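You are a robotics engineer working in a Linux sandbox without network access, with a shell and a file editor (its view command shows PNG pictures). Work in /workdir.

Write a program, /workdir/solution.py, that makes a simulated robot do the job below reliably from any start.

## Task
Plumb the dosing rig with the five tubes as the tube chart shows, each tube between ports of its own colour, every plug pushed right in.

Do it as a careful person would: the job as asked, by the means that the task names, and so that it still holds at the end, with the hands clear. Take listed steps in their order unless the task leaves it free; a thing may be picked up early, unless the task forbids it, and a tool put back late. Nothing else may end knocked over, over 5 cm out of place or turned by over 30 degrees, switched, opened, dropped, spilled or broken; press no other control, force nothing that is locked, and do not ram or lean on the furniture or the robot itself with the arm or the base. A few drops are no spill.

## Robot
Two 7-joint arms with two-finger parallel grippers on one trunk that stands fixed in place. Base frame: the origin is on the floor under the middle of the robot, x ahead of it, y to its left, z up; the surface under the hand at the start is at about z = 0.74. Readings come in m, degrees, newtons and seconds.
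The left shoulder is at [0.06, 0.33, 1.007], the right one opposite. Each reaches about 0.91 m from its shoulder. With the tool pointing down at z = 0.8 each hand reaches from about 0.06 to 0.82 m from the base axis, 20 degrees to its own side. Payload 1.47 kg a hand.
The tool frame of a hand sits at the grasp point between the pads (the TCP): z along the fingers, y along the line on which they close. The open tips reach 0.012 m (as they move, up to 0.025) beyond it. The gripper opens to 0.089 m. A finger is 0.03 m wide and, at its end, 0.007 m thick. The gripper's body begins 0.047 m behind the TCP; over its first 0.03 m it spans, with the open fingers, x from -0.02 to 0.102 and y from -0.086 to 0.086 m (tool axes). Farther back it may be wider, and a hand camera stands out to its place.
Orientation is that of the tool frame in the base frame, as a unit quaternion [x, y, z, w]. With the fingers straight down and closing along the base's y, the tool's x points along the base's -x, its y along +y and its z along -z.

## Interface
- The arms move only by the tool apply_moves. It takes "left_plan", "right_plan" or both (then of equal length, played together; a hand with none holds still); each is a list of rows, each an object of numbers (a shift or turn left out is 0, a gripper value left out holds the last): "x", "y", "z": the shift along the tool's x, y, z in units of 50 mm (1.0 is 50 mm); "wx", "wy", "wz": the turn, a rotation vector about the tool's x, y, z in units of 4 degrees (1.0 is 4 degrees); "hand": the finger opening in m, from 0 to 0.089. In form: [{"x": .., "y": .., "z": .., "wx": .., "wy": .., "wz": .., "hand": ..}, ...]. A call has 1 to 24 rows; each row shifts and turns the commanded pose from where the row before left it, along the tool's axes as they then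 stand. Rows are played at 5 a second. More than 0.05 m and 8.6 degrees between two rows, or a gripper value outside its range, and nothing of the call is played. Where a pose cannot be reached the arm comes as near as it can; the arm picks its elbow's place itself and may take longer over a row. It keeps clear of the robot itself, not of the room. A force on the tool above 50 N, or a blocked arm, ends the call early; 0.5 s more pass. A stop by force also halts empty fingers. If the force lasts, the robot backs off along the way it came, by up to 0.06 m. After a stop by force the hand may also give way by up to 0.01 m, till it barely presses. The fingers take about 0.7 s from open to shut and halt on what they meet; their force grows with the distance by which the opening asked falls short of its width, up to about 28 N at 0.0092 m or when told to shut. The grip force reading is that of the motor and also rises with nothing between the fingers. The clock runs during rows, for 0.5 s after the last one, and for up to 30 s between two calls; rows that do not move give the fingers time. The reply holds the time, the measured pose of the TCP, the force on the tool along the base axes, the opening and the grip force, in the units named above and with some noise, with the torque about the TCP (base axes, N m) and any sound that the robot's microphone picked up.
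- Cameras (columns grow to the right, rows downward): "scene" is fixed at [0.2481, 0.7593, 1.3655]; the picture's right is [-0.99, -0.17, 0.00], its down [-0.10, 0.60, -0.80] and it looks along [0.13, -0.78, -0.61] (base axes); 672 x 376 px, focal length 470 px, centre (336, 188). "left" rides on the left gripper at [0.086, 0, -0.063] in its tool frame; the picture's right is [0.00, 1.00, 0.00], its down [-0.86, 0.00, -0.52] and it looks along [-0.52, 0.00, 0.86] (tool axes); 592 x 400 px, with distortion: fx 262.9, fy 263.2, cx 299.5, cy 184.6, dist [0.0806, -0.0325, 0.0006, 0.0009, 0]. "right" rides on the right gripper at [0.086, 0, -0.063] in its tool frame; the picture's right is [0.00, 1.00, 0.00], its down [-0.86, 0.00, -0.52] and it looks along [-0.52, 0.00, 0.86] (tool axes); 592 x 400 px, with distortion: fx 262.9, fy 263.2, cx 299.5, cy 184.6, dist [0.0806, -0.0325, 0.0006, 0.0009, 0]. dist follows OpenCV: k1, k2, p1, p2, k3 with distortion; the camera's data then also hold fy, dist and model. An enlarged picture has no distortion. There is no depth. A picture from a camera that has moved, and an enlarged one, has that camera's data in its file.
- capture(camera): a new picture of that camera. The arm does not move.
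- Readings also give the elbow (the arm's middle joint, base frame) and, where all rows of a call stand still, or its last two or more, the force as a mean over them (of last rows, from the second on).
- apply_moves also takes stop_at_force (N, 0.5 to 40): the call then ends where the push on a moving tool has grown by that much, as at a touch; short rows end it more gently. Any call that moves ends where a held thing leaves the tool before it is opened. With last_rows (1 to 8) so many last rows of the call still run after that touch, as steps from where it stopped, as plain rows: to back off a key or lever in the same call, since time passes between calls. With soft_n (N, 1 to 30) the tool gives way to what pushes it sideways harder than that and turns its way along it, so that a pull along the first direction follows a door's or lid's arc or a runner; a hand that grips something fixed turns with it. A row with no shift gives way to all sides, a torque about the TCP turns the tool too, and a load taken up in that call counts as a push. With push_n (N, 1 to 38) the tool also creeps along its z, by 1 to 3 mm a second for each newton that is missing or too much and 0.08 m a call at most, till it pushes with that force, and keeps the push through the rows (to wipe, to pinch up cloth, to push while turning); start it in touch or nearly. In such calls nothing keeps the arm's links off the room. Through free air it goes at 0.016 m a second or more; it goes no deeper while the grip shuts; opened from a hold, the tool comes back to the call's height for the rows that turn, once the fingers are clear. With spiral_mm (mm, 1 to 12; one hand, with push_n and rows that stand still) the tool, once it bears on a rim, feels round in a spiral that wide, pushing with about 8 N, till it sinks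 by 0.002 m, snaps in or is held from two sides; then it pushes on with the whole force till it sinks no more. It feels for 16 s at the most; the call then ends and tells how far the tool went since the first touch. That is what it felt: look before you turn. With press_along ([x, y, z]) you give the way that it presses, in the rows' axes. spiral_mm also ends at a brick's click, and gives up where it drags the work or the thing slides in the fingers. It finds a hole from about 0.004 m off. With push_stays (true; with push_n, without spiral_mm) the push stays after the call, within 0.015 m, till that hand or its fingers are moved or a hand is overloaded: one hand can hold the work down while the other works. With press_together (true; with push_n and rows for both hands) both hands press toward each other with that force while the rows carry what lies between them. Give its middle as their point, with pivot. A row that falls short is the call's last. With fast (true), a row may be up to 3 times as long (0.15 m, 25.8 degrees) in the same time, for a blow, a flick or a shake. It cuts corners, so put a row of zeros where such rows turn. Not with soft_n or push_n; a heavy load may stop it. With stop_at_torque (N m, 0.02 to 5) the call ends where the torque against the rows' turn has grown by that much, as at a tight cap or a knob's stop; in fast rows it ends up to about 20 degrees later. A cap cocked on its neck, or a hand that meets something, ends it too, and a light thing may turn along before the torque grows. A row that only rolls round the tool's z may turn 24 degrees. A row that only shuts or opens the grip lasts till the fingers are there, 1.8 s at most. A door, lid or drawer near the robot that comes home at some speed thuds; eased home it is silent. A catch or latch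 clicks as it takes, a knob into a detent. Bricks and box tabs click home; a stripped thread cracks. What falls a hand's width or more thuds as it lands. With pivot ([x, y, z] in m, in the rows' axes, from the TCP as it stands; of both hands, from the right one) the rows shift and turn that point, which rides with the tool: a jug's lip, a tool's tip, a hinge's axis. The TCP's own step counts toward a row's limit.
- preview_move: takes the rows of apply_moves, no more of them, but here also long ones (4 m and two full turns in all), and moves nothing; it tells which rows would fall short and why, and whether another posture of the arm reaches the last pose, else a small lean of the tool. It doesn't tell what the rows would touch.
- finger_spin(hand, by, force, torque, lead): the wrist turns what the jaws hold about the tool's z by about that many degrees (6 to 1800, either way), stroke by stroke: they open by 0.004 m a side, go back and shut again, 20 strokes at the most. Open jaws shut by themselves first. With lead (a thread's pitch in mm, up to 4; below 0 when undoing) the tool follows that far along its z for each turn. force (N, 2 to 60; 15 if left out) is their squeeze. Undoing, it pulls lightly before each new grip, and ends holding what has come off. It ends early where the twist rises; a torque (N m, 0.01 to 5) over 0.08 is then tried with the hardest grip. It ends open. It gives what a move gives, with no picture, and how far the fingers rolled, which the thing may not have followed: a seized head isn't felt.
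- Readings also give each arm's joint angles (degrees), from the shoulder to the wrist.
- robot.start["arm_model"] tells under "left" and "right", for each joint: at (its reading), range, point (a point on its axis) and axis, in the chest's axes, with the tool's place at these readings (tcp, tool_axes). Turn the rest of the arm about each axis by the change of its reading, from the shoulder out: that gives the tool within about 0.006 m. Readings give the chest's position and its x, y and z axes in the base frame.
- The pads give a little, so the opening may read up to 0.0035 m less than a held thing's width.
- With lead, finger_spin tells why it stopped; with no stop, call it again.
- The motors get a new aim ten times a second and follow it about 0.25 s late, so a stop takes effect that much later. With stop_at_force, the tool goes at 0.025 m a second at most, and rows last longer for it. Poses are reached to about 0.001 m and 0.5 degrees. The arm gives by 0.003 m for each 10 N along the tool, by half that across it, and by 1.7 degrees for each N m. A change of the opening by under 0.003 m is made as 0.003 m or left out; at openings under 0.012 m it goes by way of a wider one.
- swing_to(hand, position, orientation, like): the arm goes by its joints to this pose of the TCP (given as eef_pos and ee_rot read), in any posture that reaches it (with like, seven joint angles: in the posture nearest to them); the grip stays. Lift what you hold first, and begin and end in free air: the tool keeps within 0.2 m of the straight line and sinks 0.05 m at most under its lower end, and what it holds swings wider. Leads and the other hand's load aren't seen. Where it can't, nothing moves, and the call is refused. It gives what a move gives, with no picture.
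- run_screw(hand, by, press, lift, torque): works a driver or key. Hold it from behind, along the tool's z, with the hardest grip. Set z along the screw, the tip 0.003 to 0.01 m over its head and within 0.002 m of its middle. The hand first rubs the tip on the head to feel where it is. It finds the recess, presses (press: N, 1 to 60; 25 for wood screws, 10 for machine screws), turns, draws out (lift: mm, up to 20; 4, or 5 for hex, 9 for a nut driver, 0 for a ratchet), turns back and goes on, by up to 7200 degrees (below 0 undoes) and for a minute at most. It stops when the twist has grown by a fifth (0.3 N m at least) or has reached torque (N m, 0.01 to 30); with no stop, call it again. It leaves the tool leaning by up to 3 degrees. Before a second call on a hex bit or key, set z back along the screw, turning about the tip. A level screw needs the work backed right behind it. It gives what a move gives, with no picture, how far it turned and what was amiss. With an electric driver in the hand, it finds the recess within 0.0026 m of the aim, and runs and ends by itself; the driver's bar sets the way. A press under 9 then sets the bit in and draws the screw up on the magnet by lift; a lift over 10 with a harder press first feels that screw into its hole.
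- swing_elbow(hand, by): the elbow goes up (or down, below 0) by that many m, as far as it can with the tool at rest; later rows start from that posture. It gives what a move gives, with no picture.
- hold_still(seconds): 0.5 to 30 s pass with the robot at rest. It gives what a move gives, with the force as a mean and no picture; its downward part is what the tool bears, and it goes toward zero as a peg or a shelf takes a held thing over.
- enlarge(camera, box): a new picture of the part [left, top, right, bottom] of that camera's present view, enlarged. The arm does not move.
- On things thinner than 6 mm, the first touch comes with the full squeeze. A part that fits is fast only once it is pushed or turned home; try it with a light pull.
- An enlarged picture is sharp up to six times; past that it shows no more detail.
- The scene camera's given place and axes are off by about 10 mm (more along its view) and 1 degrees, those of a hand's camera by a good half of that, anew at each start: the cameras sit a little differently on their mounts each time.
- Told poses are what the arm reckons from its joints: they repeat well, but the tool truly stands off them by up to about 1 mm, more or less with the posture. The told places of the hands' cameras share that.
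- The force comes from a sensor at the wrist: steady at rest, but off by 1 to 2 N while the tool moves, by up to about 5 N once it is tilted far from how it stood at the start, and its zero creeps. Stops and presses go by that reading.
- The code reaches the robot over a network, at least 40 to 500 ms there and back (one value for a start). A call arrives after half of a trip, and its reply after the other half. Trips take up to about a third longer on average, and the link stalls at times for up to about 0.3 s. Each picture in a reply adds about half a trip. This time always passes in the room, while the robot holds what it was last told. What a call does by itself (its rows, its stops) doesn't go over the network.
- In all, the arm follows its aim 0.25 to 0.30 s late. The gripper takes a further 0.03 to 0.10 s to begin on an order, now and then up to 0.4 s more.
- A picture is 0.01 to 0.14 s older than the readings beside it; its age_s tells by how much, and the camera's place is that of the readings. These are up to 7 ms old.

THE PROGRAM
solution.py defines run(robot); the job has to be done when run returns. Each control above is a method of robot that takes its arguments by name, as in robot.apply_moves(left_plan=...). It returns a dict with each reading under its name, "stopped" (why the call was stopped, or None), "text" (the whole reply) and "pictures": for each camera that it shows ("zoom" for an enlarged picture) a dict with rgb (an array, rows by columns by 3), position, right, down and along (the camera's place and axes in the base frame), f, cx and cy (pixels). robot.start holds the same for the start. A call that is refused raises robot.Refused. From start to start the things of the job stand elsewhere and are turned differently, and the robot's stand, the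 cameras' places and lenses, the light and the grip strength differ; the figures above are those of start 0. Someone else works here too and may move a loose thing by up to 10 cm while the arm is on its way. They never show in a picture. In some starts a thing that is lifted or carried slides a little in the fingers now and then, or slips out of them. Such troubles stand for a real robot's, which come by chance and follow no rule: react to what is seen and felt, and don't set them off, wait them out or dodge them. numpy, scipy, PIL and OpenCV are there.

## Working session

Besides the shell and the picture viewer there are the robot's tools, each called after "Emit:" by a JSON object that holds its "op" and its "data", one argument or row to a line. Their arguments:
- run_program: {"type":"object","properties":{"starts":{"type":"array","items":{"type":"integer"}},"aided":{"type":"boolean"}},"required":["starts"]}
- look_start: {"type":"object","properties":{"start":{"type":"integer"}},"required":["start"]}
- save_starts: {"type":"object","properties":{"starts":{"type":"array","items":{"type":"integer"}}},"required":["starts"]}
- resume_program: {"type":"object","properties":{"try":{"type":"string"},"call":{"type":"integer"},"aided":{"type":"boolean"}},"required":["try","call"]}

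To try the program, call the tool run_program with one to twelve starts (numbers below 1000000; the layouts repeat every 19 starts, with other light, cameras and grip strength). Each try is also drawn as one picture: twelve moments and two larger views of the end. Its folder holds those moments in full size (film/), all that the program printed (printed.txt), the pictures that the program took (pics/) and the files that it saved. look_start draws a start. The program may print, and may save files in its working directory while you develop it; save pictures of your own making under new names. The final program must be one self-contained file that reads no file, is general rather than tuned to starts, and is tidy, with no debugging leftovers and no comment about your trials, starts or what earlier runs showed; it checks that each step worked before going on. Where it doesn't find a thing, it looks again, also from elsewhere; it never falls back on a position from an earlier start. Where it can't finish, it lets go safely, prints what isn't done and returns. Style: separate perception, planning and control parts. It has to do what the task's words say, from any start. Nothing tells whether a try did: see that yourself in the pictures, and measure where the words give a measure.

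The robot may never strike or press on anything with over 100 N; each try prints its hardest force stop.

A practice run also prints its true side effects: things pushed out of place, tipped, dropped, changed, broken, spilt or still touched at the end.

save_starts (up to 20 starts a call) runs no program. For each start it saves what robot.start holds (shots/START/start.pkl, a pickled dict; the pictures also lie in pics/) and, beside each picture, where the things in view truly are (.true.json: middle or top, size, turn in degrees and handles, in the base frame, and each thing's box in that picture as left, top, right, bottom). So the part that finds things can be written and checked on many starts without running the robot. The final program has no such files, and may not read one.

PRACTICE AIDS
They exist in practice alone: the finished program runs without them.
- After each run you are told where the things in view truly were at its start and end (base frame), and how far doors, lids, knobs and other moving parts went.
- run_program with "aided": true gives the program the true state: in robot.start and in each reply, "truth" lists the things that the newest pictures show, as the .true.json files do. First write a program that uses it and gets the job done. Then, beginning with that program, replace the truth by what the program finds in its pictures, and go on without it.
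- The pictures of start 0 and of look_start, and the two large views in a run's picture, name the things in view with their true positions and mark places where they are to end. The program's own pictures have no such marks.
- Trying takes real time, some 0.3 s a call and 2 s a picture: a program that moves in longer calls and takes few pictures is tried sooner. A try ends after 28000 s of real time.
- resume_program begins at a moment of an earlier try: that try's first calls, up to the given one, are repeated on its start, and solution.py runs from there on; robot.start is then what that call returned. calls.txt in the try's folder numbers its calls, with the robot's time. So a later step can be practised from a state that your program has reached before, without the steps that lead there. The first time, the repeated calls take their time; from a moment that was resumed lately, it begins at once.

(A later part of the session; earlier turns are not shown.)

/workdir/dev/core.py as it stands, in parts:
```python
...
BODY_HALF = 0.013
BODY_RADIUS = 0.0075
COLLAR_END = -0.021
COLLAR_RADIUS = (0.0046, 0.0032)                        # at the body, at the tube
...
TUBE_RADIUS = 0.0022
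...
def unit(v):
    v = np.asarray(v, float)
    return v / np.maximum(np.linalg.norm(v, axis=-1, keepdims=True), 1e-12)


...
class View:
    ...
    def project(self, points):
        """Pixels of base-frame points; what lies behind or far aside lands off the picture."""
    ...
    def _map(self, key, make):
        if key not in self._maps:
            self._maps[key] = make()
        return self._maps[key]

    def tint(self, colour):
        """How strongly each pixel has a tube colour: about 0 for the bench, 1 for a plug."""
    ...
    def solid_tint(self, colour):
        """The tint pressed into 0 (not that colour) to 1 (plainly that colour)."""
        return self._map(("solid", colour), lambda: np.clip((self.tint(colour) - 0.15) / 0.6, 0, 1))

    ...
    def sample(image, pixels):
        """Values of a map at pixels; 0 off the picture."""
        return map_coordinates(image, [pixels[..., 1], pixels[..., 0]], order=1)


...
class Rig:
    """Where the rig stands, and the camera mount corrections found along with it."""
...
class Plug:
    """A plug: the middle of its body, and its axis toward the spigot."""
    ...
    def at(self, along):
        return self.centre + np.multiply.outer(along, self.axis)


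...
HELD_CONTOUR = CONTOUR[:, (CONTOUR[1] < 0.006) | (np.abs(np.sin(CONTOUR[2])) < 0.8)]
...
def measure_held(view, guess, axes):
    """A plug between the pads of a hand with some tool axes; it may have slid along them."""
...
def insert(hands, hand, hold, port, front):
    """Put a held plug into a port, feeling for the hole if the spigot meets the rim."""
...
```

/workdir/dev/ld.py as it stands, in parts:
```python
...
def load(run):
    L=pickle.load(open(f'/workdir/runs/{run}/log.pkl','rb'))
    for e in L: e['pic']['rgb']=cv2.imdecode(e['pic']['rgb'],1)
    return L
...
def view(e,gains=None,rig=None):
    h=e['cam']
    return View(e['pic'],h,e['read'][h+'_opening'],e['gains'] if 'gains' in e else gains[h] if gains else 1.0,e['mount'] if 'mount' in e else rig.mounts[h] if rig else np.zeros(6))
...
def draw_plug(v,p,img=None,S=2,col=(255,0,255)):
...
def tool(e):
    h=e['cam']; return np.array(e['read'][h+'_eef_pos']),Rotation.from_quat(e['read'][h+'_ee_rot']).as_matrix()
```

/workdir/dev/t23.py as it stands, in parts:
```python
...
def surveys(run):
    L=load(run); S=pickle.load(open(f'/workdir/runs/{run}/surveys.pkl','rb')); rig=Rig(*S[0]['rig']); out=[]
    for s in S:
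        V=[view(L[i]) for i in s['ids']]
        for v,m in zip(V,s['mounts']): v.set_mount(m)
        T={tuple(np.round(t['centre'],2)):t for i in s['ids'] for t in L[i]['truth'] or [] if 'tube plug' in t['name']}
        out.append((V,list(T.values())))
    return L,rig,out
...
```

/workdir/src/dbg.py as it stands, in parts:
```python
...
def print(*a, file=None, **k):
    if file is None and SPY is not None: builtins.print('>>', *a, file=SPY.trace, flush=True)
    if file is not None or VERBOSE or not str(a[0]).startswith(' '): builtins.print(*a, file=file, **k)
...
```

```bash
cd /workdir && ls runs | tail -14 && cat dev/ld.py dev/t14.py dev/sm.py dev/st.py dev/t20.py && grep -n -B3 "does not show" runs/024_*/trace.txt | cut -c1-220 | head -70
```

```text
023_start7
023_start9
024_start0
024_start11
024_start12
024_start13
024_start15
024_start16
024_start17
024_start2
024_start3
024_start4
024_start6
024_start8
import sys,pickle,numpy as np,cv2,json,glob,time,os
sys.path.insert(0,'/workdir/dev')
import core
from core import *
np.set_printoptions(precision=4,suppress=True,linewidth=220)
def load(run):
    L=pickle.load(open(f'/workdir/runs/{run}/log.pkl','rb'))
    for e in L: e['pic']['rgb']=cv2.imdecode(e['pic']['rgb'],1)
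    return L
def start_of(n): return pickle.load(open(f'/workdir/shots/{n}/start.pkl','rb'))
def gains_of(n):
    st=start_of(n); return {h:colour_gains(View(st['pictures'][h],h,0.0887)) for h in HANDS}
def view(e,gains=None,rig=None):
    h=e['cam']
    return View(e['pic'],h,e['read'][h+'_opening'],e['gains'] if 'gains' in e else gains[h] if gains else 1.0,e['mount'] if 'mount' in e else rig.mounts[h] if rig else np.zeros(6))
def views(L,gains=None,rig=None): return [view(e,gains,rig) for e in L]
def big(v,S=2): return cv2.resize(v.rgb[:,:,::-1],None,fx=S,fy=S,interpolation=cv2.INTER_CUBIC)
def px(v,P,S): return np.round((v.project(P)+0.5)*S-0.5).astype(np.int32)
def draw_plug(v,p,img=None,S=2,col=(255,0,255)):
    if img is None: img=big(v,S)
    along,radius,angle,_,_,lo,hi=CONTOUR
    sight=unit(v.position-p.centre); lat=unit(np.cross(p.axis,sight)); c=p.axis@sight
    P=p.centre+along[:,None]*p.axis+radius[:,None]*(np.sin(angle)[:,None]*lat+np.cos(angle)[:,None]*np.cross(lat,p.axis))
    for u in px(v,P[(c>=lo)&(c<=hi)],S): cv2.circle(img,tuple(u.tolist()),1,col,-1)
    cv2.circle(img,tuple(px(v,p.at(SPIGOT_END),S).tolist()),2,(0,0,255),-1)
    if p.tube is not None:
        for k,u in enumerate(px(v,p.tube,S)): cv2.circle(img,tuple(u.tolist()),1,(0,0,255) if p.covered is not None and p.covered[k] else (255,255,255),-1)
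    return img
def tool(e):
    h=e['cam']; return np.array(e['read'][h+'_eef_pos']),Rotation.from_quat(e['read'][h+'_ee_rot']).as_matrix()
from ld import *
L=load(sys.argv[1]); idx=[int(i) for i in sys.argv[2].split(',')]; x0,x1=map(int,sys.argv[3].split(',')) if len(sys.argv)>3 else (0,592)
nc=int(sys.argv[4]) if len(sys.argv)>4 else 5; S=float(sys.argv[5]) if len(sys.argv)>5 else 1
ims=[]
for i in idx:
    im=L[i]['pic']['rgb'][:,x0:x1,::-1]; im=cv2.resize(im,None,fx=S,fy=S,interpolation=cv2.INTER_CUBIC if S>1 else cv2.INTER_AREA).copy(); cv2.putText(im,str(i),(5,18),0,0.6,(0,0,255),2); ims.append(im)
H=max(i.shape[0] for i in ims); W=max(i.shape[1] for i in ims)
ims=[np.pad(i,((0,H-i.shape[0]),(0,W-i.shape[1]),(0,0))) for i in ims]
while len(ims)%nc: ims.append(ims[0]*0)
cv2.imwrite('/workdir/dev/v.png',np.vstack([np.hstack(ims[i:i+nc]) for i in range(0,len(ims),nc)]))
import sys,re
# summary of a run's transfers
for run in sys.argv[1:]:
    print('==',run); out=''
    for l in open(f'/workdir/runs/{run}/trace.txt'):
        if l.startswith('TRANSFER'): out+='\n'+l[9:].strip()
        elif l.startswith('SURVEY'):
            m=re.search(r' n (\d+)',l)
            if m.group(1)!='10': out+=' [n=%s]'%m.group(1)
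        elif l.startswith('>>') and 'gap' not in l and 'calls' not in l: out+=' | '+l[3:].strip()
        elif 'REFUSED' in l: out+=' REF'
        elif 'push_n' in l: out+=' sp'+re.search(r'\[-?[\d.e-]+, -?[\d.e-]+',l.split('spiral_mm')[1]).group(0) if re.search(r'\[-?[\d.e-]+, -?[\d.e-]+',l.split('spiral_mm')[1]) else ' sp?'
        elif 'snap' in l: out+=' snap'+re.search(r'F \[[^,]*,[^,]*, ([^\]]*)',prev).group(1)
        if ' F [' in l: prev=l
    print(out[1:])
from ld import *
_c={}
def state(run,k=-1):
    if run not in _c: _c.clear(); _c[run]=load(run),pickle.load(open(f'/workdir/runs/{run}/surveys.pkl','rb'))
    L,S=_c[run]; s=S[k]; rig=Rig(*s['rig']); V=[view(L[i]) for i in s['ids']]
    for v,m in zip(V,s['mounts']): v.set_mount(m)
    n=int(run.split('start')[1]); st=start_of(n if os.path.exists(f'/workdir/shots/{n}') else n%19)
    room=Room({h:Arm(st,h) for h in HANDS}); room.rig=rig; room.gaps=s['gaps']; room.show(survey_plugs(V,rig,room.gaps)); return room,V
def show(room,V,S=1.4):
    ims=[]
    for v in V[:4]:
        im=big(v,S)
        for p in room.plugs: draw_plug(v,p,im,S)
        ims.append(im)
    cv2.imwrite('/workdir/dev/v.png',np.vstack([np.hstack(ims[:2]),np.hstack(ims[2:])]))
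def tell(room,T):
    if T is None: return None
    return '%s %s %s dip %d -> %d cost %.1f grip %.1f sl %d az %d'%(T.hand[0],T.plug.colour[0],room.rig.local(T.plug.centre).round(2),np.degrees(np.arcsin(-T.plug.axis[2])),T.port,T.cost,T.grip.cost,np.degrees(T.grip.slant).round(),np.degrees(np.arcsin(T.front[1])).round())
def why(room):
    for p in room.plugs:
        if p.port is None: print('  ',p.colour[:4],room.rig.local(p.centre).round(3),p.axis.round(2),'m%.2f'%p.match,'->',p.partner and p.partner.port,'%.2f'%getattr(p,'score',0))
    for cost,plug,port in open_moves(room):
        G=plan_grips(room,plug,slant_for(port))
        print('  move %.1f'%cost,plug.colour[0],room.rig.local(plug.centre).round(2),port,'grips',len(G),[(len(seat_postures(room,h,G[0].hold,port)),(lambda t:t and (round(t.cost,1),t.info))(plan_transfer(room,h,plug,port,G[0]))) for h in HANDS] if G else '')
if __name__=='__main__':
    for a in sys.argv[1:]:
        run,k=(a.split(':')+['-1'])[:2]; room,V=state(run,int(k)); print(a,room.rig.pose); why(room); show(room,V)
from ld import *
# overlay of in-hand fits: RUN idx,...
ims=[]
for spec in sys.argv[1:]:
    run,ids=spec.split(':'); L=load(run)
    for i in map(int,ids.split(',')):
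        e=L[i]; v=view(e); im=big(v,1)
        if 'fit' in e:
            c,c0,a0,c1,a1,m=e['fit']; draw_plug(v,Plug(c,c1,a1),im,1); cv2.putText(im,'%d m%.2f'%(i,m),(5,18),0,0.6,(0,0,255),2)
            t=cv2.cvtColor(np.uint8(v.solid_tint(c)*255),cv2.COLOR_GRAY2BGR); draw_plug(v,Plug(c,c1,a1),t,1)
            im=np.vstack([im,t])
        w=im.shape[1]; ims.append(im[:,w//2-200:w//2+200])
H=max(i.shape[0] for i in ims)
cv2.imwrite('v.png',np.hstack([np.pad(i,((0,H-i.shape[0]),(0,0),(0,0))) for i in ims]))
runs/024_start11/trace.txt-723-488 swing l t 887.8 w886+1.9 [0.5411, -0.1251, 0.818] q [44, 49, 10, 73, -36, 65, 120] F [0.6, 0.8, -0.3] o 0.0149  
runs/024_start11/trace.txt-724-489 swing l t 889.0 w888+1.4 [0.5467, -0.1288, 0.8015] q [46, 57, 10, 60, -33, 73, 117] F [0.6, 0.6, 0.1] o 0.0149  
runs/024_start11/trace.txt-725-490 apply l t 891.3 w889+2.4 [0.5467, -0.1291, 0.7803] q [46, 58, 10, 61, -34, 71, 118] F [0.8, 0.5, 0.4] o 0.0149 {'stop_at_force': 3} ["stopped in row 7 (left hand): touch lies on the row
runs/024_start11/trace.txt:726:>> setback: the green plug does not show between the fingers
--
runs/024_start12/trace.txt-537-364 swing l t 644.7 w728+1.2 [0.3854, 0.406, 0.8317] q [-20, -7, 1, 149, 16, 46, -86] F [0.4, -0.2, -0.9] o 0.0148  
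runs/024_start12/trace.txt-538-365 swing l t 645.6 w729+1.0 [0.3833, 0.4125, 0.7973] q [-20, 1, 0, 147, 17, 45, -91] F [0.4, -0.3, -0.7] o 0.0148  
runs/024_start12/trace.txt-539-366 apply l t 647.6 w730+2.0 [0.3834, 0.4124, 0.7728] q [-20, 5, 0, 147, 19, 40, -92] F [0.2, -0.4, -0.6] o 0.0148 {'stop_at_force': 3} 
runs/024_start12/trace.txt:540:>> setback: the green plug does not show between the fingers
--
runs/024_start12/trace.txt-623-418 swing l t 734.4 w801+1.7 [0.3951, 0.3902, 0.8566] q [-19, -11, 9, 148, 2, 49, -59] F [0.3, -0.1, -0.2] o 0.0148  
runs/024_start12/trace.txt-624-419 swing l t 735.5 w803+1.2 [0.38, 0.412, 0.7919] q [-21, -5, 8, 156, -3, 30, -56] F [0.4, -0.6, -0.3] o 0.0148  
runs/024_start12/trace.txt-625-420 apply l t 737.7 w804+2.5 [0.3805, 0.4116, 0.7699] q [-21, 0, 8, 156, -5, 25, -54] F [0.6, 0.1, 0.7] o 0.0148 {'stop_at_force': 3} ["stopped in row 7 (left hand): touch lies on the row's
runs/024_start12/trace.txt:626:>> setback: the green plug does not show between the fingers
--
runs/024_start12/trace.txt-709-472 swing l t 822.1 w875+1.2 [0.3811, 0.4055, 0.8294] q [-23, -14, 8, 158, 13, 34, -77] F [0.2, 0.0, -0.5] o 0.0148  
runs/024_start12/trace.txt-710-473 swing l t 823.0 w877+1.0 [0.3778, 0.4124, 0.7958] q [-22, -8, 7, 160, 15, 26, -80] F [0.3, 0.2, -0.7] o 0.0148  
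runs/024_start12/trace.txt-711-474 apply l t 825.4 w878+2.2 [0.3782, 0.4126, 0.7704] q [-22, -2, 6, 160, 17, 20, -81] F [0.4, 0.2, 0.0] o 0.0148 {'stop_at_force': 3} ["stopped in row 7 (left hand): touch lies on the row'
runs/024_start12/trace.txt:712:>> setback: the green plug does not show between the fingers
--
runs/024_start13/trace.txt-480-326 swing r t 547.6 w634+1.6 [0.4905, 0.3148, 0.8727] q [45, 49, 20, 77, -77, 33, 134] F [0.5, 0.5, -0.4] o 0.0143  ['stops so far: 1, the hardest at 58 N']
runs/024_start13/trace.txt-481-327 swing r t 548.7 w636+1.3 [0.4754, 0.3366, 0.803] q [57, 62, 11, 61, -58, 42, 124] F [0.4, 0.8, -0.3] o 0.0143  ['stops so far: 1, the hardest at 58 N']
runs/024_start13/trace.txt-482-328 apply r t 550.4 w637+1.8 [0.4739, 0.3371, 0.7917] q [57, 63, 11, 60, -58, 41, 125] F [0.2, 0.2, -0.2] o 0.0143 {'stop_at_force': 3} ['stops so far: 1, the hardest at 58 N', "stopped in 
runs/024_start13/trace.txt:483:>> setback: the green plug does not show between the fingers
--
runs/024_start17/trace.txt-152-112 swing r t 203.0 w241+1.6 [0.3648, 0.1835, 0.82] q [60, 47, 9, 72, -23, 79, 128] F [-0.5, 0.4, -1.2] o 0.0148  
runs/024_start17/trace.txt-153-113 swing r t 204.0 w243+1.3 [0.365, 0.1857, 0.8024] q [60, 57, 8, 58, -20, 89, 128] F [-0.4, 0.6, -0.9] o 0.0148  
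runs/024_start17/trace.txt-154-114 apply r t 206.1 w244+2.8 [0.3648, 0.1854, 0.777] q [60, 59, 8, 58, -20, 86, 128] F [-0.8, 0.3, -0.3] o 0.0148 {'stop_at_force': 3} 
runs/024_start17/trace.txt:155:>> setback: the blue plug does not show between the fingers
--
runs/024_start4/trace.txt-265-183 swing l t 336.7 w413+1.6 [0.3285, 0.2508, 0.8356] q [-16, -3, 6, 149, -142, -34, 117] F [0.0, 0.0, 1.0] o 0.0148  
runs/024_start4/trace.txt-266-184 swing l t 337.7 w414+1.2 [0.3191, 0.2521, 0.8023] q [-16, 0, 5, 154, -136, -26, 110] F [-0.1, 0.1, 0.7] o 0.0148  
runs/024_start4/trace.txt-267-185 apply l t 339.7 w415+3.4 [0.3187, 0.2522, 0.777] q [-18, 5, 5, 157, -125, -22, 95] F [0.0, -0.2, 1.0] o 0.0148 {'stop_at_force': 3} 
runs/024_start4/trace.txt:268:>> setback: the blue plug does not show between the fingers
--
runs/024_start4/trace.txt-314-215 swing r t 393.5 w476+1.9 [0.3285, 0.2454, 0.8346] q [58, 38, 12, 88, -19, 53, 84] F [-1.0, -0.6, 0.0] o 0.0148  
runs/024_start4/trace.txt-315-216 swing r t 395.1 w478+2.3 [0.319, 0.2479, 0.801] q [59, 41, 11, 87, -20, 51, 86] F [-0.8, -0.4, 0.1] o 0.0148  
runs/024_start4/trace.txt-316-217 apply r t 397.9 w480+3.9 [0.3199, 0.248, 0.7767] q [60, 44, 11, 87, -21, 49, 87] F [-0.5, -0.7, 0.1] o 0.0148 {'stop_at_force': 3} 
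runs/024_start4/trace.txt:317:>> setback: the blue plug does not show between the fingers
--
runs/024_start4/trace.txt-367-251 swing l t 457.3 w545+2.1 [0.3725, 0.2466, 0.8733] q [-21, 6, 9, 136, -140, -46, 115] F [-0.3, -0.3, 1.3] o 0.0148  
runs/024_start4/trace.txt-368-252 swing l t 458.6 w547+1.6 [0.3205, 0.2556, 0.7996] q [-21, 12, -2, 151, -126, -38, 85] F [-0.2, 0.0, 0.8] o 0.0148  
runs/024_start4/trace.txt-369-253 apply l t 460.6 w549+2.3 [0.3202, 0.2561, 0.7748] q [-23, 16, -1, 152, -121, -35, 77] F [0.0, -0.3, 0.9] o 0.0148 {'stop_at_force': 3} 
runs/024_start4/trace.txt:370:>> setback: the blue plug does not show between the fingers
--
runs/024_start4/trace.txt-414-281 swing r t 512.0 w595+1.7 [0.3685, 0.2379, 0.8732] q [52, 33, 17, 92, -32, 49, 96] F [-0.9, -0.6, 0.4] o 0.0148  
runs/024_start4/trace.txt-415-282 swing r t 513.1 w597+1.1 [0.3159, 0.2484, 0.8002] q [64, 42, 9, 86, -28, 54, 102] F [-0.2, -0.5, -0.1] o 0.0148  
runs/024_start4/trace.txt-416-283 apply r t 515.1 w598+2.1 [0.315, 0.2488, 0.7749] q [64, 44, 8, 86, -29, 52, 104] F [-0.9, -0.2, 0.1] o 0.0148 {'stop_at_force': 3} 
runs/024_start4/trace.txt:417:>> setback: the blue plug does not show between the fingers
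--
runs/024_start6/trace.txt-614-423 swing l t 788.9 w840+1.5 [0.4008, -0.2577, 0.843] q [68, 40, 0, 87, -44, 47, 145] F [0.2, -0.6, -0.1] o 0.015  ['stops so far: 1, the hardest at 50 N']
runs/024_start6/trace.txt-615-424 swing l t 790.7 w841+2.3 [0.4247, -0.2835, 0.8012] q [65, 66, 4, 44, -28, 73, 132] F [-0.1, -0.7, -0.2] o 0.015  ['stops so far: 1, the hardest at 50 N']
runs/024_start6/trace.txt-616-425 apply l t 792.7 w844+2.5 [0.4253, -0.2841, 0.7761] q [65, 68, 4, 44, -28, 71, 133] F [0.0, -0.4, 0.7] o 0.015 {'stop_at_force': 3} ['stops so far: 1, the hardest at 50 N']
runs/024_start6/trace.txt:617:>> setback: the green plug does not show between the fingers
```

```bash
cd /workdir && for s in 11 12 13 17 4 6; do awk -v s=$s '/enlarge/{v=$NF} /does not show/{print s, v, f} /fit m/{f=$0} /TRANSFER/{t=$0}' runs/024_start$s/trace.txt; done | cut -c1-160
```

```text
11 100      fit m0.17 moved [ 2.3 -1.2 -0.5] 12.2 deg axis [ 0.208  0.041 -0.977] truth [0.1 1.8 1.8]
12 77      fit m0.28 moved [-1.8  3.2  3.6] 6.9 deg axis [-0.076  0.091 -0.993] truth [ 2.1 -3.  -2.8]
12 90      fit m0.23 moved [-0.1  0.9  4.9] 2.9 deg axis [ 0.034 -0.037 -0.999] truth [ 2.3 -1.9 -3.7]
12 103      fit m0.29 moved [-0.2  1.1 -0.5] 5.3 deg axis [-0.061  0.068 -0.996] truth [ 0.6 -1.1  0.7]
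13 68      fit m0.14 moved [-0.8 -0.3 -1.3] 14.7 deg axis [ 0.247  0.051 -0.968] truth [ 8.   1.5 -3.7]
17 30      fit m0.19 moved [ 0.5 -0.5 -0.9] 0.5 deg axis [ 0.012  0.002 -1.   ] truth [-2.1 -0.1 -1.3]
4 41      fit m0.25 moved [-0.1  0.9  1.2] 5.2 deg axis [-0.073  0.05  -0.996] truth [ 0.9 -1.9 -1.6]
4 48      fit m0.20 moved [-1.6 -1.1  0.7] 0.6 deg axis [ 0.011  0.004 -1.   ] truth [ 2.   0.8 -0.7]
4 55      fit m0.30 moved [-1.   1.4 -0.3] 5.4 deg axis [-0.072  0.055 -0.996] truth [ 0.8 -1.7 -1. ]
4 62      fit m0.22 moved [-3.1 -0.6  3.3] 8.0 deg axis [-0.139 -0.002 -0.99 ] truth [ 4.3 -0.  -1.8]
6 102      fit m0.20 moved [-3.6 -0.8  1.1] 1.1 deg axis [ 0.02  -0.002 -1.   ] truth [ 2.7  1.2 -1.4]
```

```bash
cd /workdir/dev && python3 t20.py 024_start11:100 024_start12:77 024_start17:30 024_start4:41 && python3 -c "
import cv2; im=cv2.imread('v.png'); print(im.shape)"
```

```text
(798, 1600, 3)
```

View /workdir/dev/v.png

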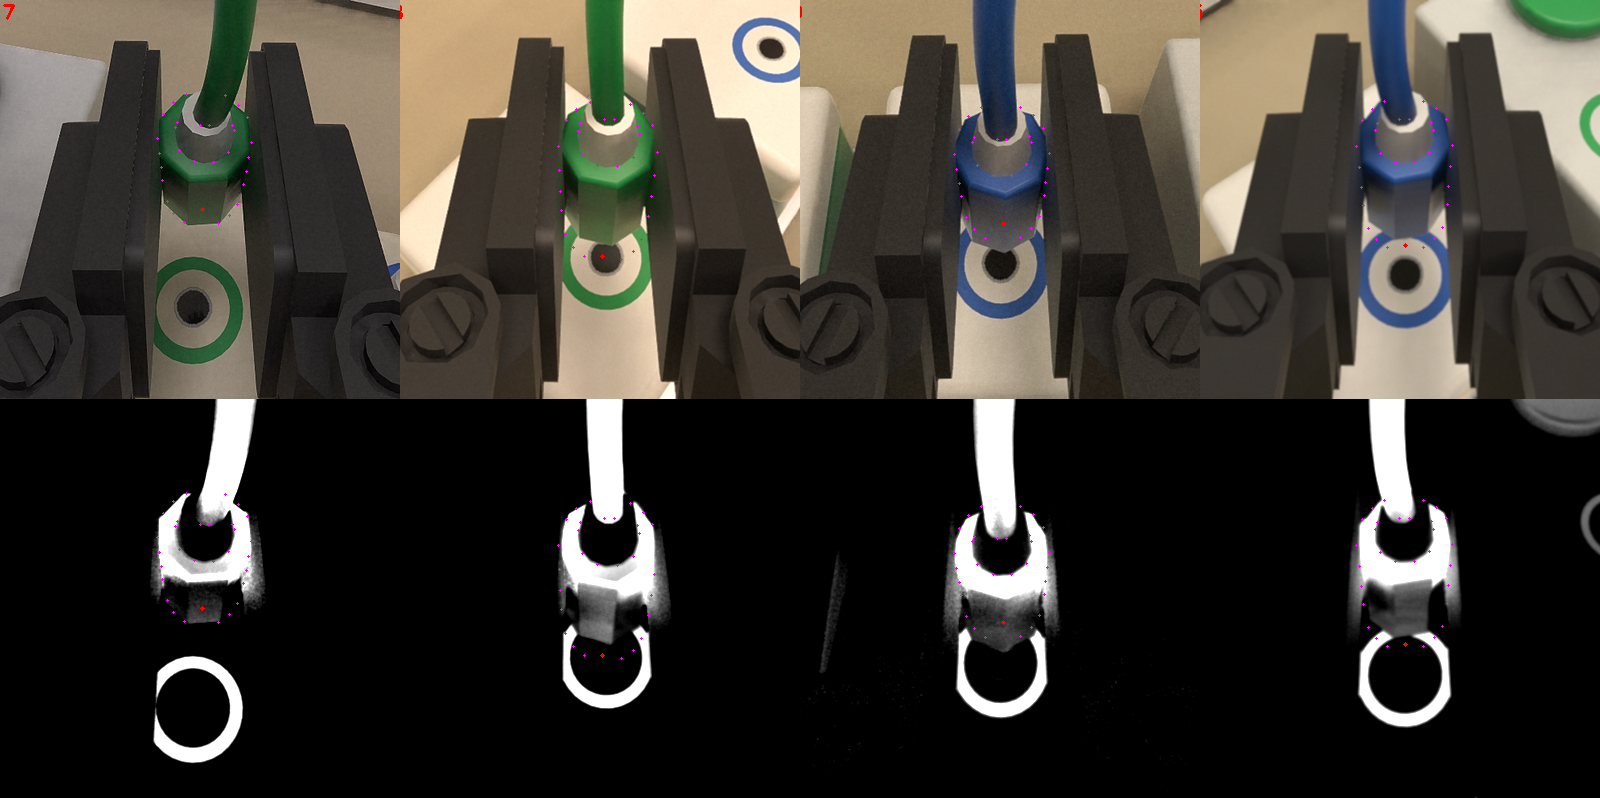

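```bash
cd /workdir && python3 dev/sm.py $(ls runs | grep ^024) | cut -c1-190 | sed 's/setback: //g; s/ REF//g' | awk '{print}' | grep -v "^==" | grep "sl 70" | head -40; echo; cat runs/024_*/trace.txt | grep TRANSFER | grep -o "sl [0-9]*" | sort | uniq -c
```

```text
l g [-0.1   0.27  0.01] dip 28 -> 0 cost 2.6 grip 1.3 sl 70 az 50 (0, 0) | the green plug does not show between the fingers
l g [-0.1   0.27  0.01] dip 17 -> 0 cost 2.5 grip 1.0 sl 70 az 50 (0, 0) | the green plug does not show between the fingers
l g [-0.1   0.27  0.01] dip 26 -> 0 cost 3.3 grip 1.7 sl 70 az 50 (0, 0) | the green plug does not show between the fingers
r b [-0.12  0.19  0.02] dip 42 -> 1 cost 1.4 grip 1.1 sl 70 az 0 (0, 0) | the blue plug does not show between the fingers
l b [-0.16  0.15  0.02] dip 33 -> 1 cost 2.7 grip 1.1 sl 70 az 36 (0, 0) | the blue plug does not show between the fingers
r b [-0.16  0.15  0.02] dip 28 -> 1 cost 2.1 grip 1.8 sl 70 az 0 (0, 0) | the blue plug does not show between the fingers
l b [-0.16  0.15  0.02] dip 33 -> 1 cost 4.0 grip 2.6 sl 70 az 36 (0, 0) | the blue plug does not show between the fingers
r b [-0.17  0.15  0.02] dip 36 -> 1 cost 3.9 grip 3.4 sl 70 az 0 (0, 0) | the blue plug does not show between the fingers
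l g [-0.05 -0.23  0.02] dip 39 -> 6 cost 7.8 grip 6.8 sl 70 az 0 (0, 0) | the green plug does not show between the fingers [n=9]

      9 sl 70
     38 sl 80
     97 sl 84
```

```bash
cd /workdir/dev && cat > mkheld.py <<'E'
from ld import *
import re
# dataset of in-hand pictures
D=[]
for run in sorted(os.listdir('/workdir/runs')):
    if not run.startswith(tuple(sys.argv[1:])): continue
    L=load(run); S=pickle.load(open(f'/workdir/runs/{run}/surveys.pkl','rb')); rig=Rig(*S[0]['rig'])
    for i,e in enumerate(L):
        h=e['cam']
        if 'fit' in e and e['read'][h+'_opening']<0.0175 and e['box'] is not None:
            e=dict(e); e['run']=run; e['i']=i; e['rig']=rig.pose
            e['pic']=dict(e['pic'],rgb=cv2.imencode('.png',e['pic']['rgb'])[1]); D.append(e)
print(len(D)); pickle.dump(D,open('held.pkl','wb'))
E
python3 mkheld.py 024 023 && python3 - <<'E'
import sys; sys.path.insert(0,'/workdir/dev')
from ld import *
D=pickle.load(open('/workdir/dev/held.pkl','rb'))
e=D[0]; print(e['truth'][:2], e['fit'])
import collections
out=[]
for e in D:
    p,R=tool(e); c,c0,a0,c1,a1,m=e['fit']
    s0=np.degrees(np.arccos(a0@R[:,2])); s1=np.degrees(np.arccos(a1@R[:,2])); out.append((s0,s1,m))
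out=np.array(out)
for lo,hi in ((0,72),(72,77),(77,82),(82,86),(86,95),(95,180)):
    k=(out[:,0]>lo)&(out[:,0]<=hi)
    if k.any(): print(lo,hi,k.sum(),np.percentile(out[k,2],[0,10,50,90]).round(2),np.percentile(out[k,1]-out[k,0],[0,10,50,90,100]).round(1))
E
```

```text
375
[{'name': 'green tube', 'centre': [0.272, 0.068, 0.744], 'corners': [[0.253, -0.066, 0.749], [0.253, -0.066, 0.749], [0.288, 0.202, 0.747], [0.288, 0.202, 0.747]], 'top_z': 0.749}, {'name': 'green tube plug', 'centre': [0.291, 0.224, 0.748], 'size': [0.015, 0.015, 0.048], 'yaw': -7.0, 'tilt': 90, 'foot_top_z': [0.739, 0.756]}] ('blue', array([0.4777, 0.1169, 0.8508]), array([-0.0002, -0.0027, -1.    ]), array([0.476 , 0.1168, 0.8512]), array([ 0.0003, -0.0019, -1.    ]), 0.6514168500425315)
0 72 9 [0.19 0.2  0.23 0.29] [-2.9 -1.4  5.2  7.2  8. ]
72 77 1 [0.48 0.48 0.48 0.48] [0.2 0.2 0.2 0.2 0.2]
77 82 103 [0.17 0.47 0.58 0.65] [-12.2  -0.9   0.5   2.1   3.8]
82 86 253 [0.14 0.52 0.61 0.68] [-14.7  -0.6   0.3   1.9   7.9]
86 95 9 [0.52 0.57 0.62 0.74] [-5.4 -1.   0.4  1.4  2.3]
```

```bash
cd /workdir/dev && python3 - <<'E'
import sys; sys.path.insert(0,'/workdir/dev')
from ld import *
D=pickle.load(open('/workdir/dev/held.pkl','rb'))
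n=0
for k,e in enumerate(D):
    p,R=tool(e); c,c0,a0,c1,a1,m=e['fit']
    ts=[t for t in e['truth'] or [] if t['name']==c+' tube plug']
    t=min(ts,key=lambda t:np.linalg.norm(np.array(t['centre'])-c0)) if ts else None
    if m<0.42 or k%60==0:
        print(k,e['run'],e['i'],'m%.2f'%m,'sl %.0f %.0f'%(np.degrees(np.arccos(a0@R[:,2])),np.degrees(np.arccos(a1@R[:,2]))),'tilt %.0f %.0f'%(np.degrees(np.arccos(-a0[2])),np.degrees(np.arccos(-a1[2]))),t and {k:v for k,v in t.items() if k in('yaw','tilt','foot_top_z')}, t and ((np.array(t['centre'])-c0-0.003*a0)@R*1e3).round(1))
E
```

```text
0 023_start0 22 m0.65 sl 84 84 tilt 0 0 {'yaw': -129.0, 'tilt': 0, 'foot_top_z': [0.824, 0.872]} [ 0.2 -0.6 -0.4]
60 023_start3 60 m0.62 sl 84 83 tilt 0 1 {'yaw': -37.0, 'tilt': 1, 'foot_top_z': [0.835, 0.884]} [ 1.   0.1 -1.4]
120 024_start0 16 m0.59 sl 80 83 tilt 0 3 {'yaw': -36.0, 'tilt': 2, 'foot_top_z': [0.807, 0.855]} [-0.9  0.2 -0.9]
160 024_start11 100 m0.17 sl 80 68 tilt 0 12 {'yaw': 128.0, 'tilt': 13, 'foot_top_z': [0.807, 0.858]} [ 1.8 -0.1  2.9]
177 024_start12 77 m0.28 sl 70 77 tilt 0 7 {'yaw': 5.0, 'tilt': 1, 'foot_top_z': [0.835, 0.883]} [ 0.6 -0.3 -0.6]
178 024_start12 90 m0.23 sl 70 67 tilt 0 3 {'yaw': -7.0, 'tilt': 6, 'foot_top_z': [0.834, 0.884]} [ 1.9 -1.2  1.8]
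179 024_start12 103 m0.29 sl 70 75 tilt 0 5 {'yaw': -7.0, 'tilt': 1, 'foot_top_z': [0.834, 0.882]} [ 0.2 -0.3 -0.1]
180 024_start12 110 m0.55 sl 84 85 tilt 0 0 {'yaw': 21.0, 'tilt': 0, 'foot_top_z': [0.835, 0.883]} [ 0.3 -0.6  0.3]
198 024_start13 68 m0.14 sl 84 69 tilt 0 15 {'yaw': 51.0, 'tilt': 28, 'foot_top_z': [0.827, 0.879]} [-4.1  0.4  8.6]
240 024_start16 85 m0.48 sl 85 86 tilt 0 1 {'yaw': 57.0, 'tilt': 0, 'foot_top_z': [0.81, 0.858]} [ 1.5  0.7 -0.1]
247 024_start17 30 m0.19 sl 70 70 tilt 0 1 {'yaw': 139.0, 'tilt': 2, 'foot_top_z': [0.832, 0.881]} [-2.6  0.6 -0.7]
268 024_start2 29 m0.42 sl 80 80 tilt 0 0 {'yaw': 129.0, 'tilt': 1, 'foot_top_z': [0.807, 0.855]} [-0.9  0.4 -1.3]
300 024_start3 87 m0.63 sl 80 81 tilt 0 1 {'yaw': 110.0, 'tilt': 1, 'foot_top_z': [0.807, 0.855]} [-1.4  0.6 -0.5]
312 024_start4 41 m0.25 sl 70 75 tilt 0 5 {'yaw': 42.0, 'tilt': 0, 'foot_top_z': [0.834, 0.882]} [-0.   0.3  1.1]
313 024_start4 48 m0.20 sl 70 69 tilt 0 1 {'yaw': 49.0, 'tilt': 3, 'foot_top_z': [0.833, 0.882]} [0.2 0.2 0.4]
314 024_start4 55 m0.30 sl 70 75 tilt 0 5 {'yaw': 43.0, 'tilt': 1, 'foot_top_z': [0.833, 0.881]} [-1.3  0.4  0.2]
315 024_start4 62 m0.22 sl 70 78 tilt 0 8 {'yaw': 54.0, 'tilt': 0, 'foot_top_z': [0.835, 0.883]} [1.7 0.6 0.2]
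340 024_start6 102 m0.20 sl 70 69 tilt 0 1 {'yaw': 154.0, 'tilt': 3, 'foot_top_z': [0.807, 0.856]} [-0.6 -0.4 -0.7]
360 024_start8 67 m0.62 sl 87 88 tilt 0 1 {'yaw': -153.0, 'tilt': 0, 'foot_top_z': [0.82, 0.868]} [ 0.3 -0.8  0.2]
```

```bash
cd /workdir/dev && cat > t40.py <<'E'
from ld import *
D=pickle.load(open('/workdir/dev/held.pkl','rb'))
def prep(e):
    e=dict(e,pic=dict(e['pic'],rgb=cv2.imdecode(e['pic']['rgb'],1)))
    v=view(e); p,R=tool(e); c,c0,a0,c1,a1,m=e['fit']
    ts=[t for t in e['truth'] or [] if t['name']==c+' tube plug']
    t=min(ts,key=lambda t:np.linalg.norm(np.array(t['centre'])-c0)) if ts else None
    return v,R,Plug(c,c0,a0),t
def evaluate(fn,ks,verbose=(),tag=''):
    out=[]
    for k in ks:
        v,R,g,t=prep(D[k])
        if t is None: continue
        f=fn(v,g,R,D[k])
        tilt=np.degrees(np.arccos(-f.axis[2])); d=(np.array(t['centre'])-f.at(0.003))@R*1e3
        out.append((k,f.match,tilt-t['tilt'],d[0],d[2]))
        if k in verbose: print('  ',k,'m%.2f'%f.match,'tilt %.0f true %d'%(tilt,t['tilt']),d.round(1))
    out=np.array(out); print(tag,'match',np.percentile(out[:,1],[0,5,50]).round(2),'tilt err',np.percentile(out[:,2],[0,5,50,95,100]).round(1),'dz',np.percentile(out[:,4],[0,5,50,95,100]).round(1)); return out
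BAD=[160,177,178,179,198,247,312,313,314,315,340]
if __name__=='__main__':
    ks=BAD+list(range(0,len(D),8))
    evaluate(lambda v,g,R,e:measure_held(v,g,R),ks,tag='A')
    for top in (0.25,0.15):
        def B(v,g,R,e):
            v._maps[('solid',g.colour)]=np.clip((v.tint(g.colour)-0.12)/top,0,1); return measure_held(v,g,R)
        evaluate(B,ks,BAD,'B%.2f'%top)
E
time python3 t40.py
```

```text
A match [0.14 0.18 0.57] tilt err [-13.4  -2.    0.1   2.9   8. ] dz [-2.6 -1.5  0.2  2.8  8.5]
   160 m0.28 tilt 12 true 13 [ 2.5 -1.7 -0.5]
   177 m0.42 tilt 8 true 1 [2.6 0.2 0.9]
   178 m0.25 tilt 5 true 6 [ 0.5 -0.8  0.1]
   179 m0.50 tilt 6 true 1 [ 4.9  0.1 -2.4]
   198 m0.08 tilt 16 true 28 [-1.4  0.3  6.2]
   247 m0.22 tilt 6 true 2 [ 1.9  0.2 -1.5]
   312 m0.39 tilt 6 true 0 [ 5.6  1.  -3.6]
   313 m0.16 tilt 1 true 3 [1.9 0.8 2.1]
   314 m0.35 tilt 8 true 1 [1.9 1.  0.2]
   315 m0.27 tilt 9 true 0 [ 4.9 -0.1  0.4]
   340 m0.26 tilt 3 true 3 [ 2.2 -1.3 -0.4]
   160 m0.28 tilt 12 true 13 [ 2.5 -1.7 -0.5]
   312 m0.39 tilt 6 true 0 [ 5.6  1.  -3.6]
B0.25 match [0.08 0.25 0.53] tilt err [-12.   -1.1   0.5   6.3   9.4] dz [-4.6 -2.7 -0.4  1.6  6.2]
   160 m0.20 tilt 1 true 13 [ 0.3 -1.3  5.4]
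   177 m0.43 tilt 8 true 1 [ 3.8  0.1 -0.2]
   178 m0.28 tilt 2 true 6 [ 3.3 -0.8  1.1]
   179 m0.51 tilt 7 true 1 [ 5.2  0.1 -2.7]
   198 m0.16 tilt 7 true 28 [-1.9  0.6 10.4]
   247 m0.31 tilt 10 true 2 [-4.2  0.6  3.9]
   312 m0.38 tilt 7 true 0 [ 5.4  1.  -3.5]
   313 m0.20 tilt 2 true 3 [2.  0.8 2. ]
   314 m0.32 tilt 9 true 1 [ 5.   1.  -2.4]
   315 m0.21 tilt 2 true 0 [0.8 1.  2.4]
   340 m0.28 tilt 3 true 3 [ 2.2 -1.3 -0.4]
   160 m0.20 tilt 1 true 13 [ 0.3 -1.3  5.4]
   312 m0.38 tilt 7 true 0 [ 5.4  1.  -3.5]
B0.15 match [0.16 0.2  0.46] tilt err [-21.5  -5.4   0.6   7.    8. ] dz [-4.  -3.4 -0.3  4.2 10.4]
real	0m24.888s
user	0m24.601s
sys	0m0.476s
```

```bash
cd /workdir/dev && cat > t41.py <<'E'
from t40 import *
def montage(fn,ks,nc=6,S=1.6):
    ims=[]
    for k in ks:
        v,R,g,t=prep(D[k]); f=fn(v,g,R,D[k]) if fn else None; im=big(v,S)
        if f: draw_plug(v,f,im,S)
        u=px(v,g.at(0.0),S); im=np.pad(im,((200,200),(200,200),(0,0)))[u[1]+50:u[1]+380,u[0]+80:u[0]+320].copy()
        cv2.putText(im,'%d'%k+(' m%.2f'%f.match if f else ''),(5,18),0,0.55,(0,0,255),2); ims.append(im)
    while len(ims)%nc: ims.append(ims[0]*0)
    cv2.imwrite('v.png',np.vstack([np.hstack(ims[i:i+nc]) for i in range(0,len(ims),nc)]))
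if __name__=='__main__': montage(None,BAD+[268,0,1,120,121,240,361])
E
python3 t41.py
```

```text
(no output)
```

View /workdir/dev/v.png

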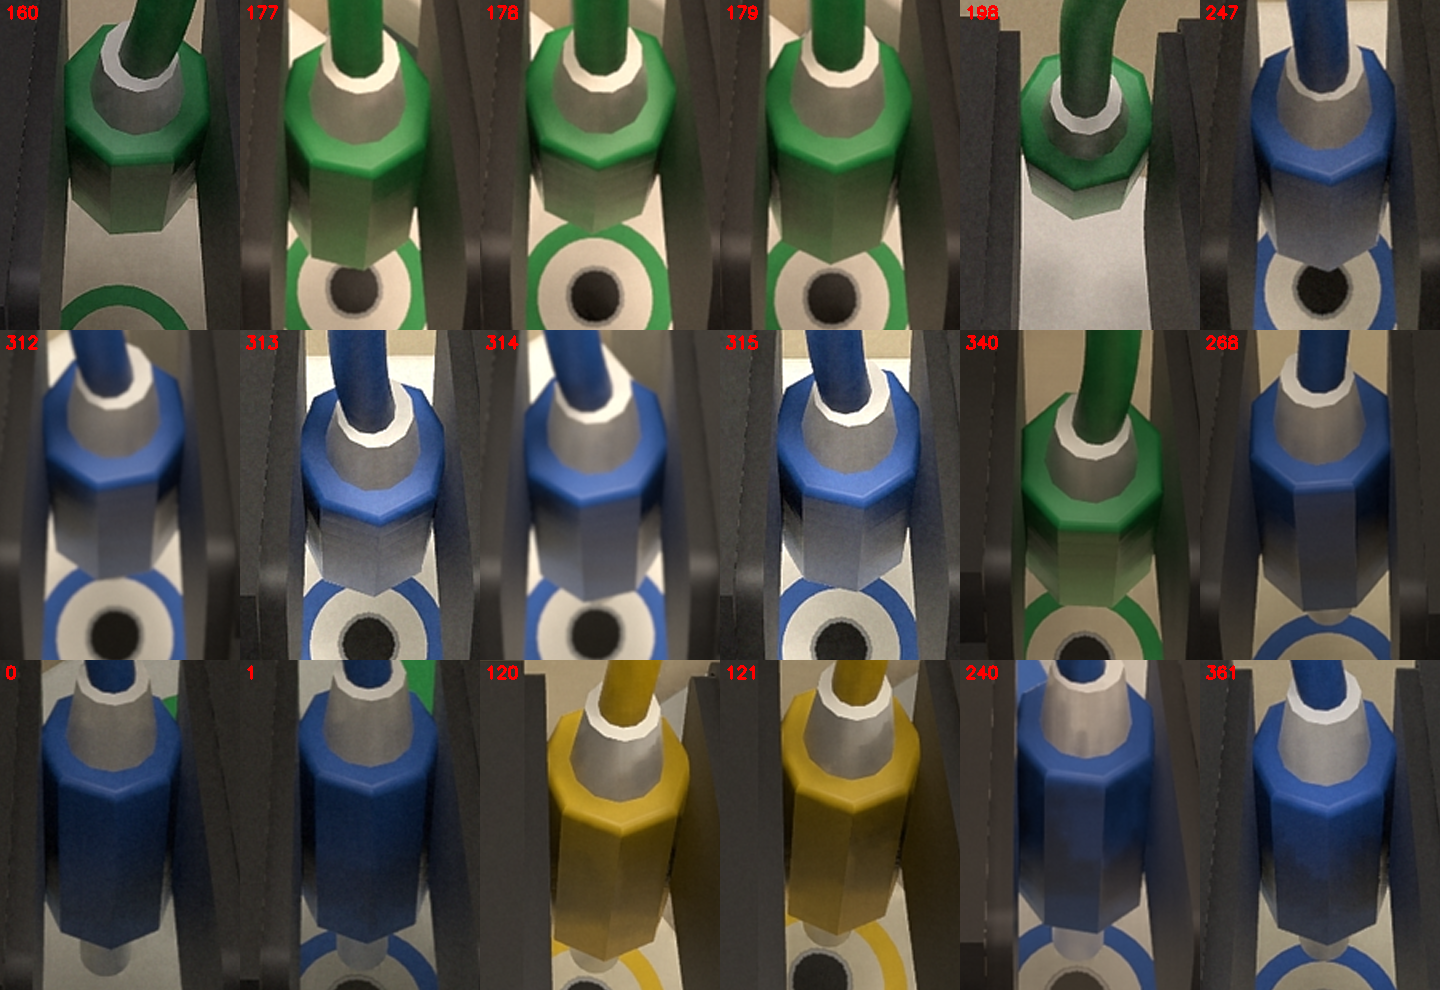

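```bash
cd /workdir/dev && cat > t42.py <<'E'
from t41 import *
import core
def outline(view, centres, axes, band, contour):
    along, radius, angle, out_along, out_radially, low, high = contour
    sight = unit(view.position - centres)
    lateral = unit(np.cross(axes, sight))
    radial = np.sin(angle)[:, None] * lateral[:, None] + np.cos(angle)[:, None] * np.cross(lateral, axes)[:, None]
    cosine = np.sum(axes * sight, 1, keepdims=True)
    pixels, outward = (view.project(centres[:, None] + (along + d * out_along)[:, None] * axes[:, None]
                                    + (radius + d * out_radially)[:, None] * radial) for d in (0.0, band))
    return pixels, outward-pixels, (cosine >= low) & (cosine <= high)
def contrast(view,image,pixels,step):
    return 0.5*sum(np.sign(-d) * view.sample(image, pixels + d * step) for d in (-1, -0.4, 0.4, 1))
P=dict(sat=0.3,w=0.4,nb=0.001,sh=0.97,mode=0)
def table():
    rows=[]
    rim, body = BODY_HALF - 0.0003, BODY_RADIUS - 0.0002
    nose=[(rim,(body-0.0003)*P['sh'],a,0.5,0.85,-1,1) for a in np.linspace(-0.75,0.75,7)]
    tail=[]
    for side in (-1,1):
        tail+=[(-rim,(body-0.0003)*P['sh'],np.pi-side*a,-0.7,0.7,-1,0) for a in (0.8,1.15)]
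        tail+=[(-BODY_HALF, COLLAR_RADIUS[0], side * angle, -0.7, -0.7, -1, 0) for angle in (0.3, 0.9,1.4)]
        tail+=[(COLLAR_END, TUBE_RADIUS, side * a, 0.7, 0.7, -1, 0.3) for a in (0.3,0.9)]
    return np.array(nose).T,np.array(tail).T
def held_match(view,colour,centres,axes,band,contour=None):
    nose,tail=table()
    if P['mode']==1: tail=HELD_CONTOUR[:,HELD_CONTOUR[0]<0]
    px_,step,shown=outline(view,centres,axes,band,tail)
    a=(contrast(view,view.solid_tint(colour),px_,step)*shown).sum(1)/shown.sum(1)
    px_,step,shown=outline(view,centres,axes,min(band,P['nb']),nose)
    lg=view._map('log',lambda:np.log(cv2.GaussianBlur(np.float32(view.rgb),(0,0),0.7)+10))
    b=np.tanh(np.linalg.norm([contrast(view,lg[:,:,c],px_,step) for c in range(3)],axis=0)/P['sat']).mean(1)
    return (1-P['w'])*a+P['w']*b
def fit(v,g,R,e):
    old=core.plug_match; core.plug_match=held_match
    try: return measure_held(v,g,R)
    finally: core.plug_match=old
if __name__=='__main__':
    ks=BAD+list(range(0,len(D),8))
    for kw in (dict(),dict(mode=1),dict(mode=0,w=0.3),dict(w=0.4,nb=0.0006)):
        P.update(kw); evaluate(fit,ks,BAD if not kw else (),str(P))
    P.update(nb=0.001); montage(fit,BAD+[268,0,1,120,121,240,361])
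E
time python3 t42.py
```

```text
   160 m0.67 tilt 12 true 13 [ 3.2 -1.7 -1. ]
   177 m0.81 tilt 2 true 1 [0.2 0.3 0.8]
   178 m0.69 tilt 5 true 6 [-0.3 -0.7  0.7]
   179 m0.75 tilt 2 true 1 [-0.2  0.3  0.4]
   198 m0.28 tilt 12 true 28 [-3.9  0.1 10.5]
   247 m0.68 tilt 3 true 2 [-2.6  0.5  0.3]
   312 m0.69 tilt 1 true 0 [ 0.   1.  -0.1]
   313 m0.70 tilt 1 true 3 [ 1.  -0.8  0.8]
   314 m0.70 tilt 2 true 1 [-0.1  0.8  0.4]
   315 m0.70 tilt 1 true 0 [1.1 0.1 0.9]
   340 m0.63 tilt 2 true 3 [ 1.7 -1.4  0.4]
   160 m0.67 tilt 12 true 13 [ 3.2 -1.7 -1. ]
   312 m0.69 tilt 1 true 0 [ 0.   1.  -0.1]
{'sat': 0.3, 'w': 0.4, 'nb': 0.001, 'sh': 0.97, 'mode': 0} match [0.28 0.67 0.8 ] tilt err [-16.3  -1.4   0.8   1.7   1.8] dz [-2.2 -1.7 -0.1  0.9 10.5]
{'sat': 0.3, 'w': 0.4, 'nb': 0.001, 'sh': 0.97, 'mode': 1} match [0.37 0.64 0.8 ] tilt err [-15.7  -2.2   0.3   1.1   1.1] dz [-2.5 -1.3  0.5  2.5 10.5]
{'sat': 0.3, 'w': 0.3, 'nb': 0.001, 'sh': 0.97, 'mode': 0} match [0.29 0.62 0.78] tilt err [-17.   -1.4   0.7   1.7   1.9] dz [-2.2 -1.8 -0.1  0.9  9.5]
{'sat': 0.3, 'w': 0.4, 'nb': 0.0006, 'sh': 0.97, 'mode': 0} match [0.27 0.67 0.8 ] tilt err [-17.1  -1.6   0.8   1.7   1.8] dz [-2.2 -1.7 -0.1  0.9  9.4]
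real	0m21.620s
user	0m21.156s
sys	0m0.656s
```

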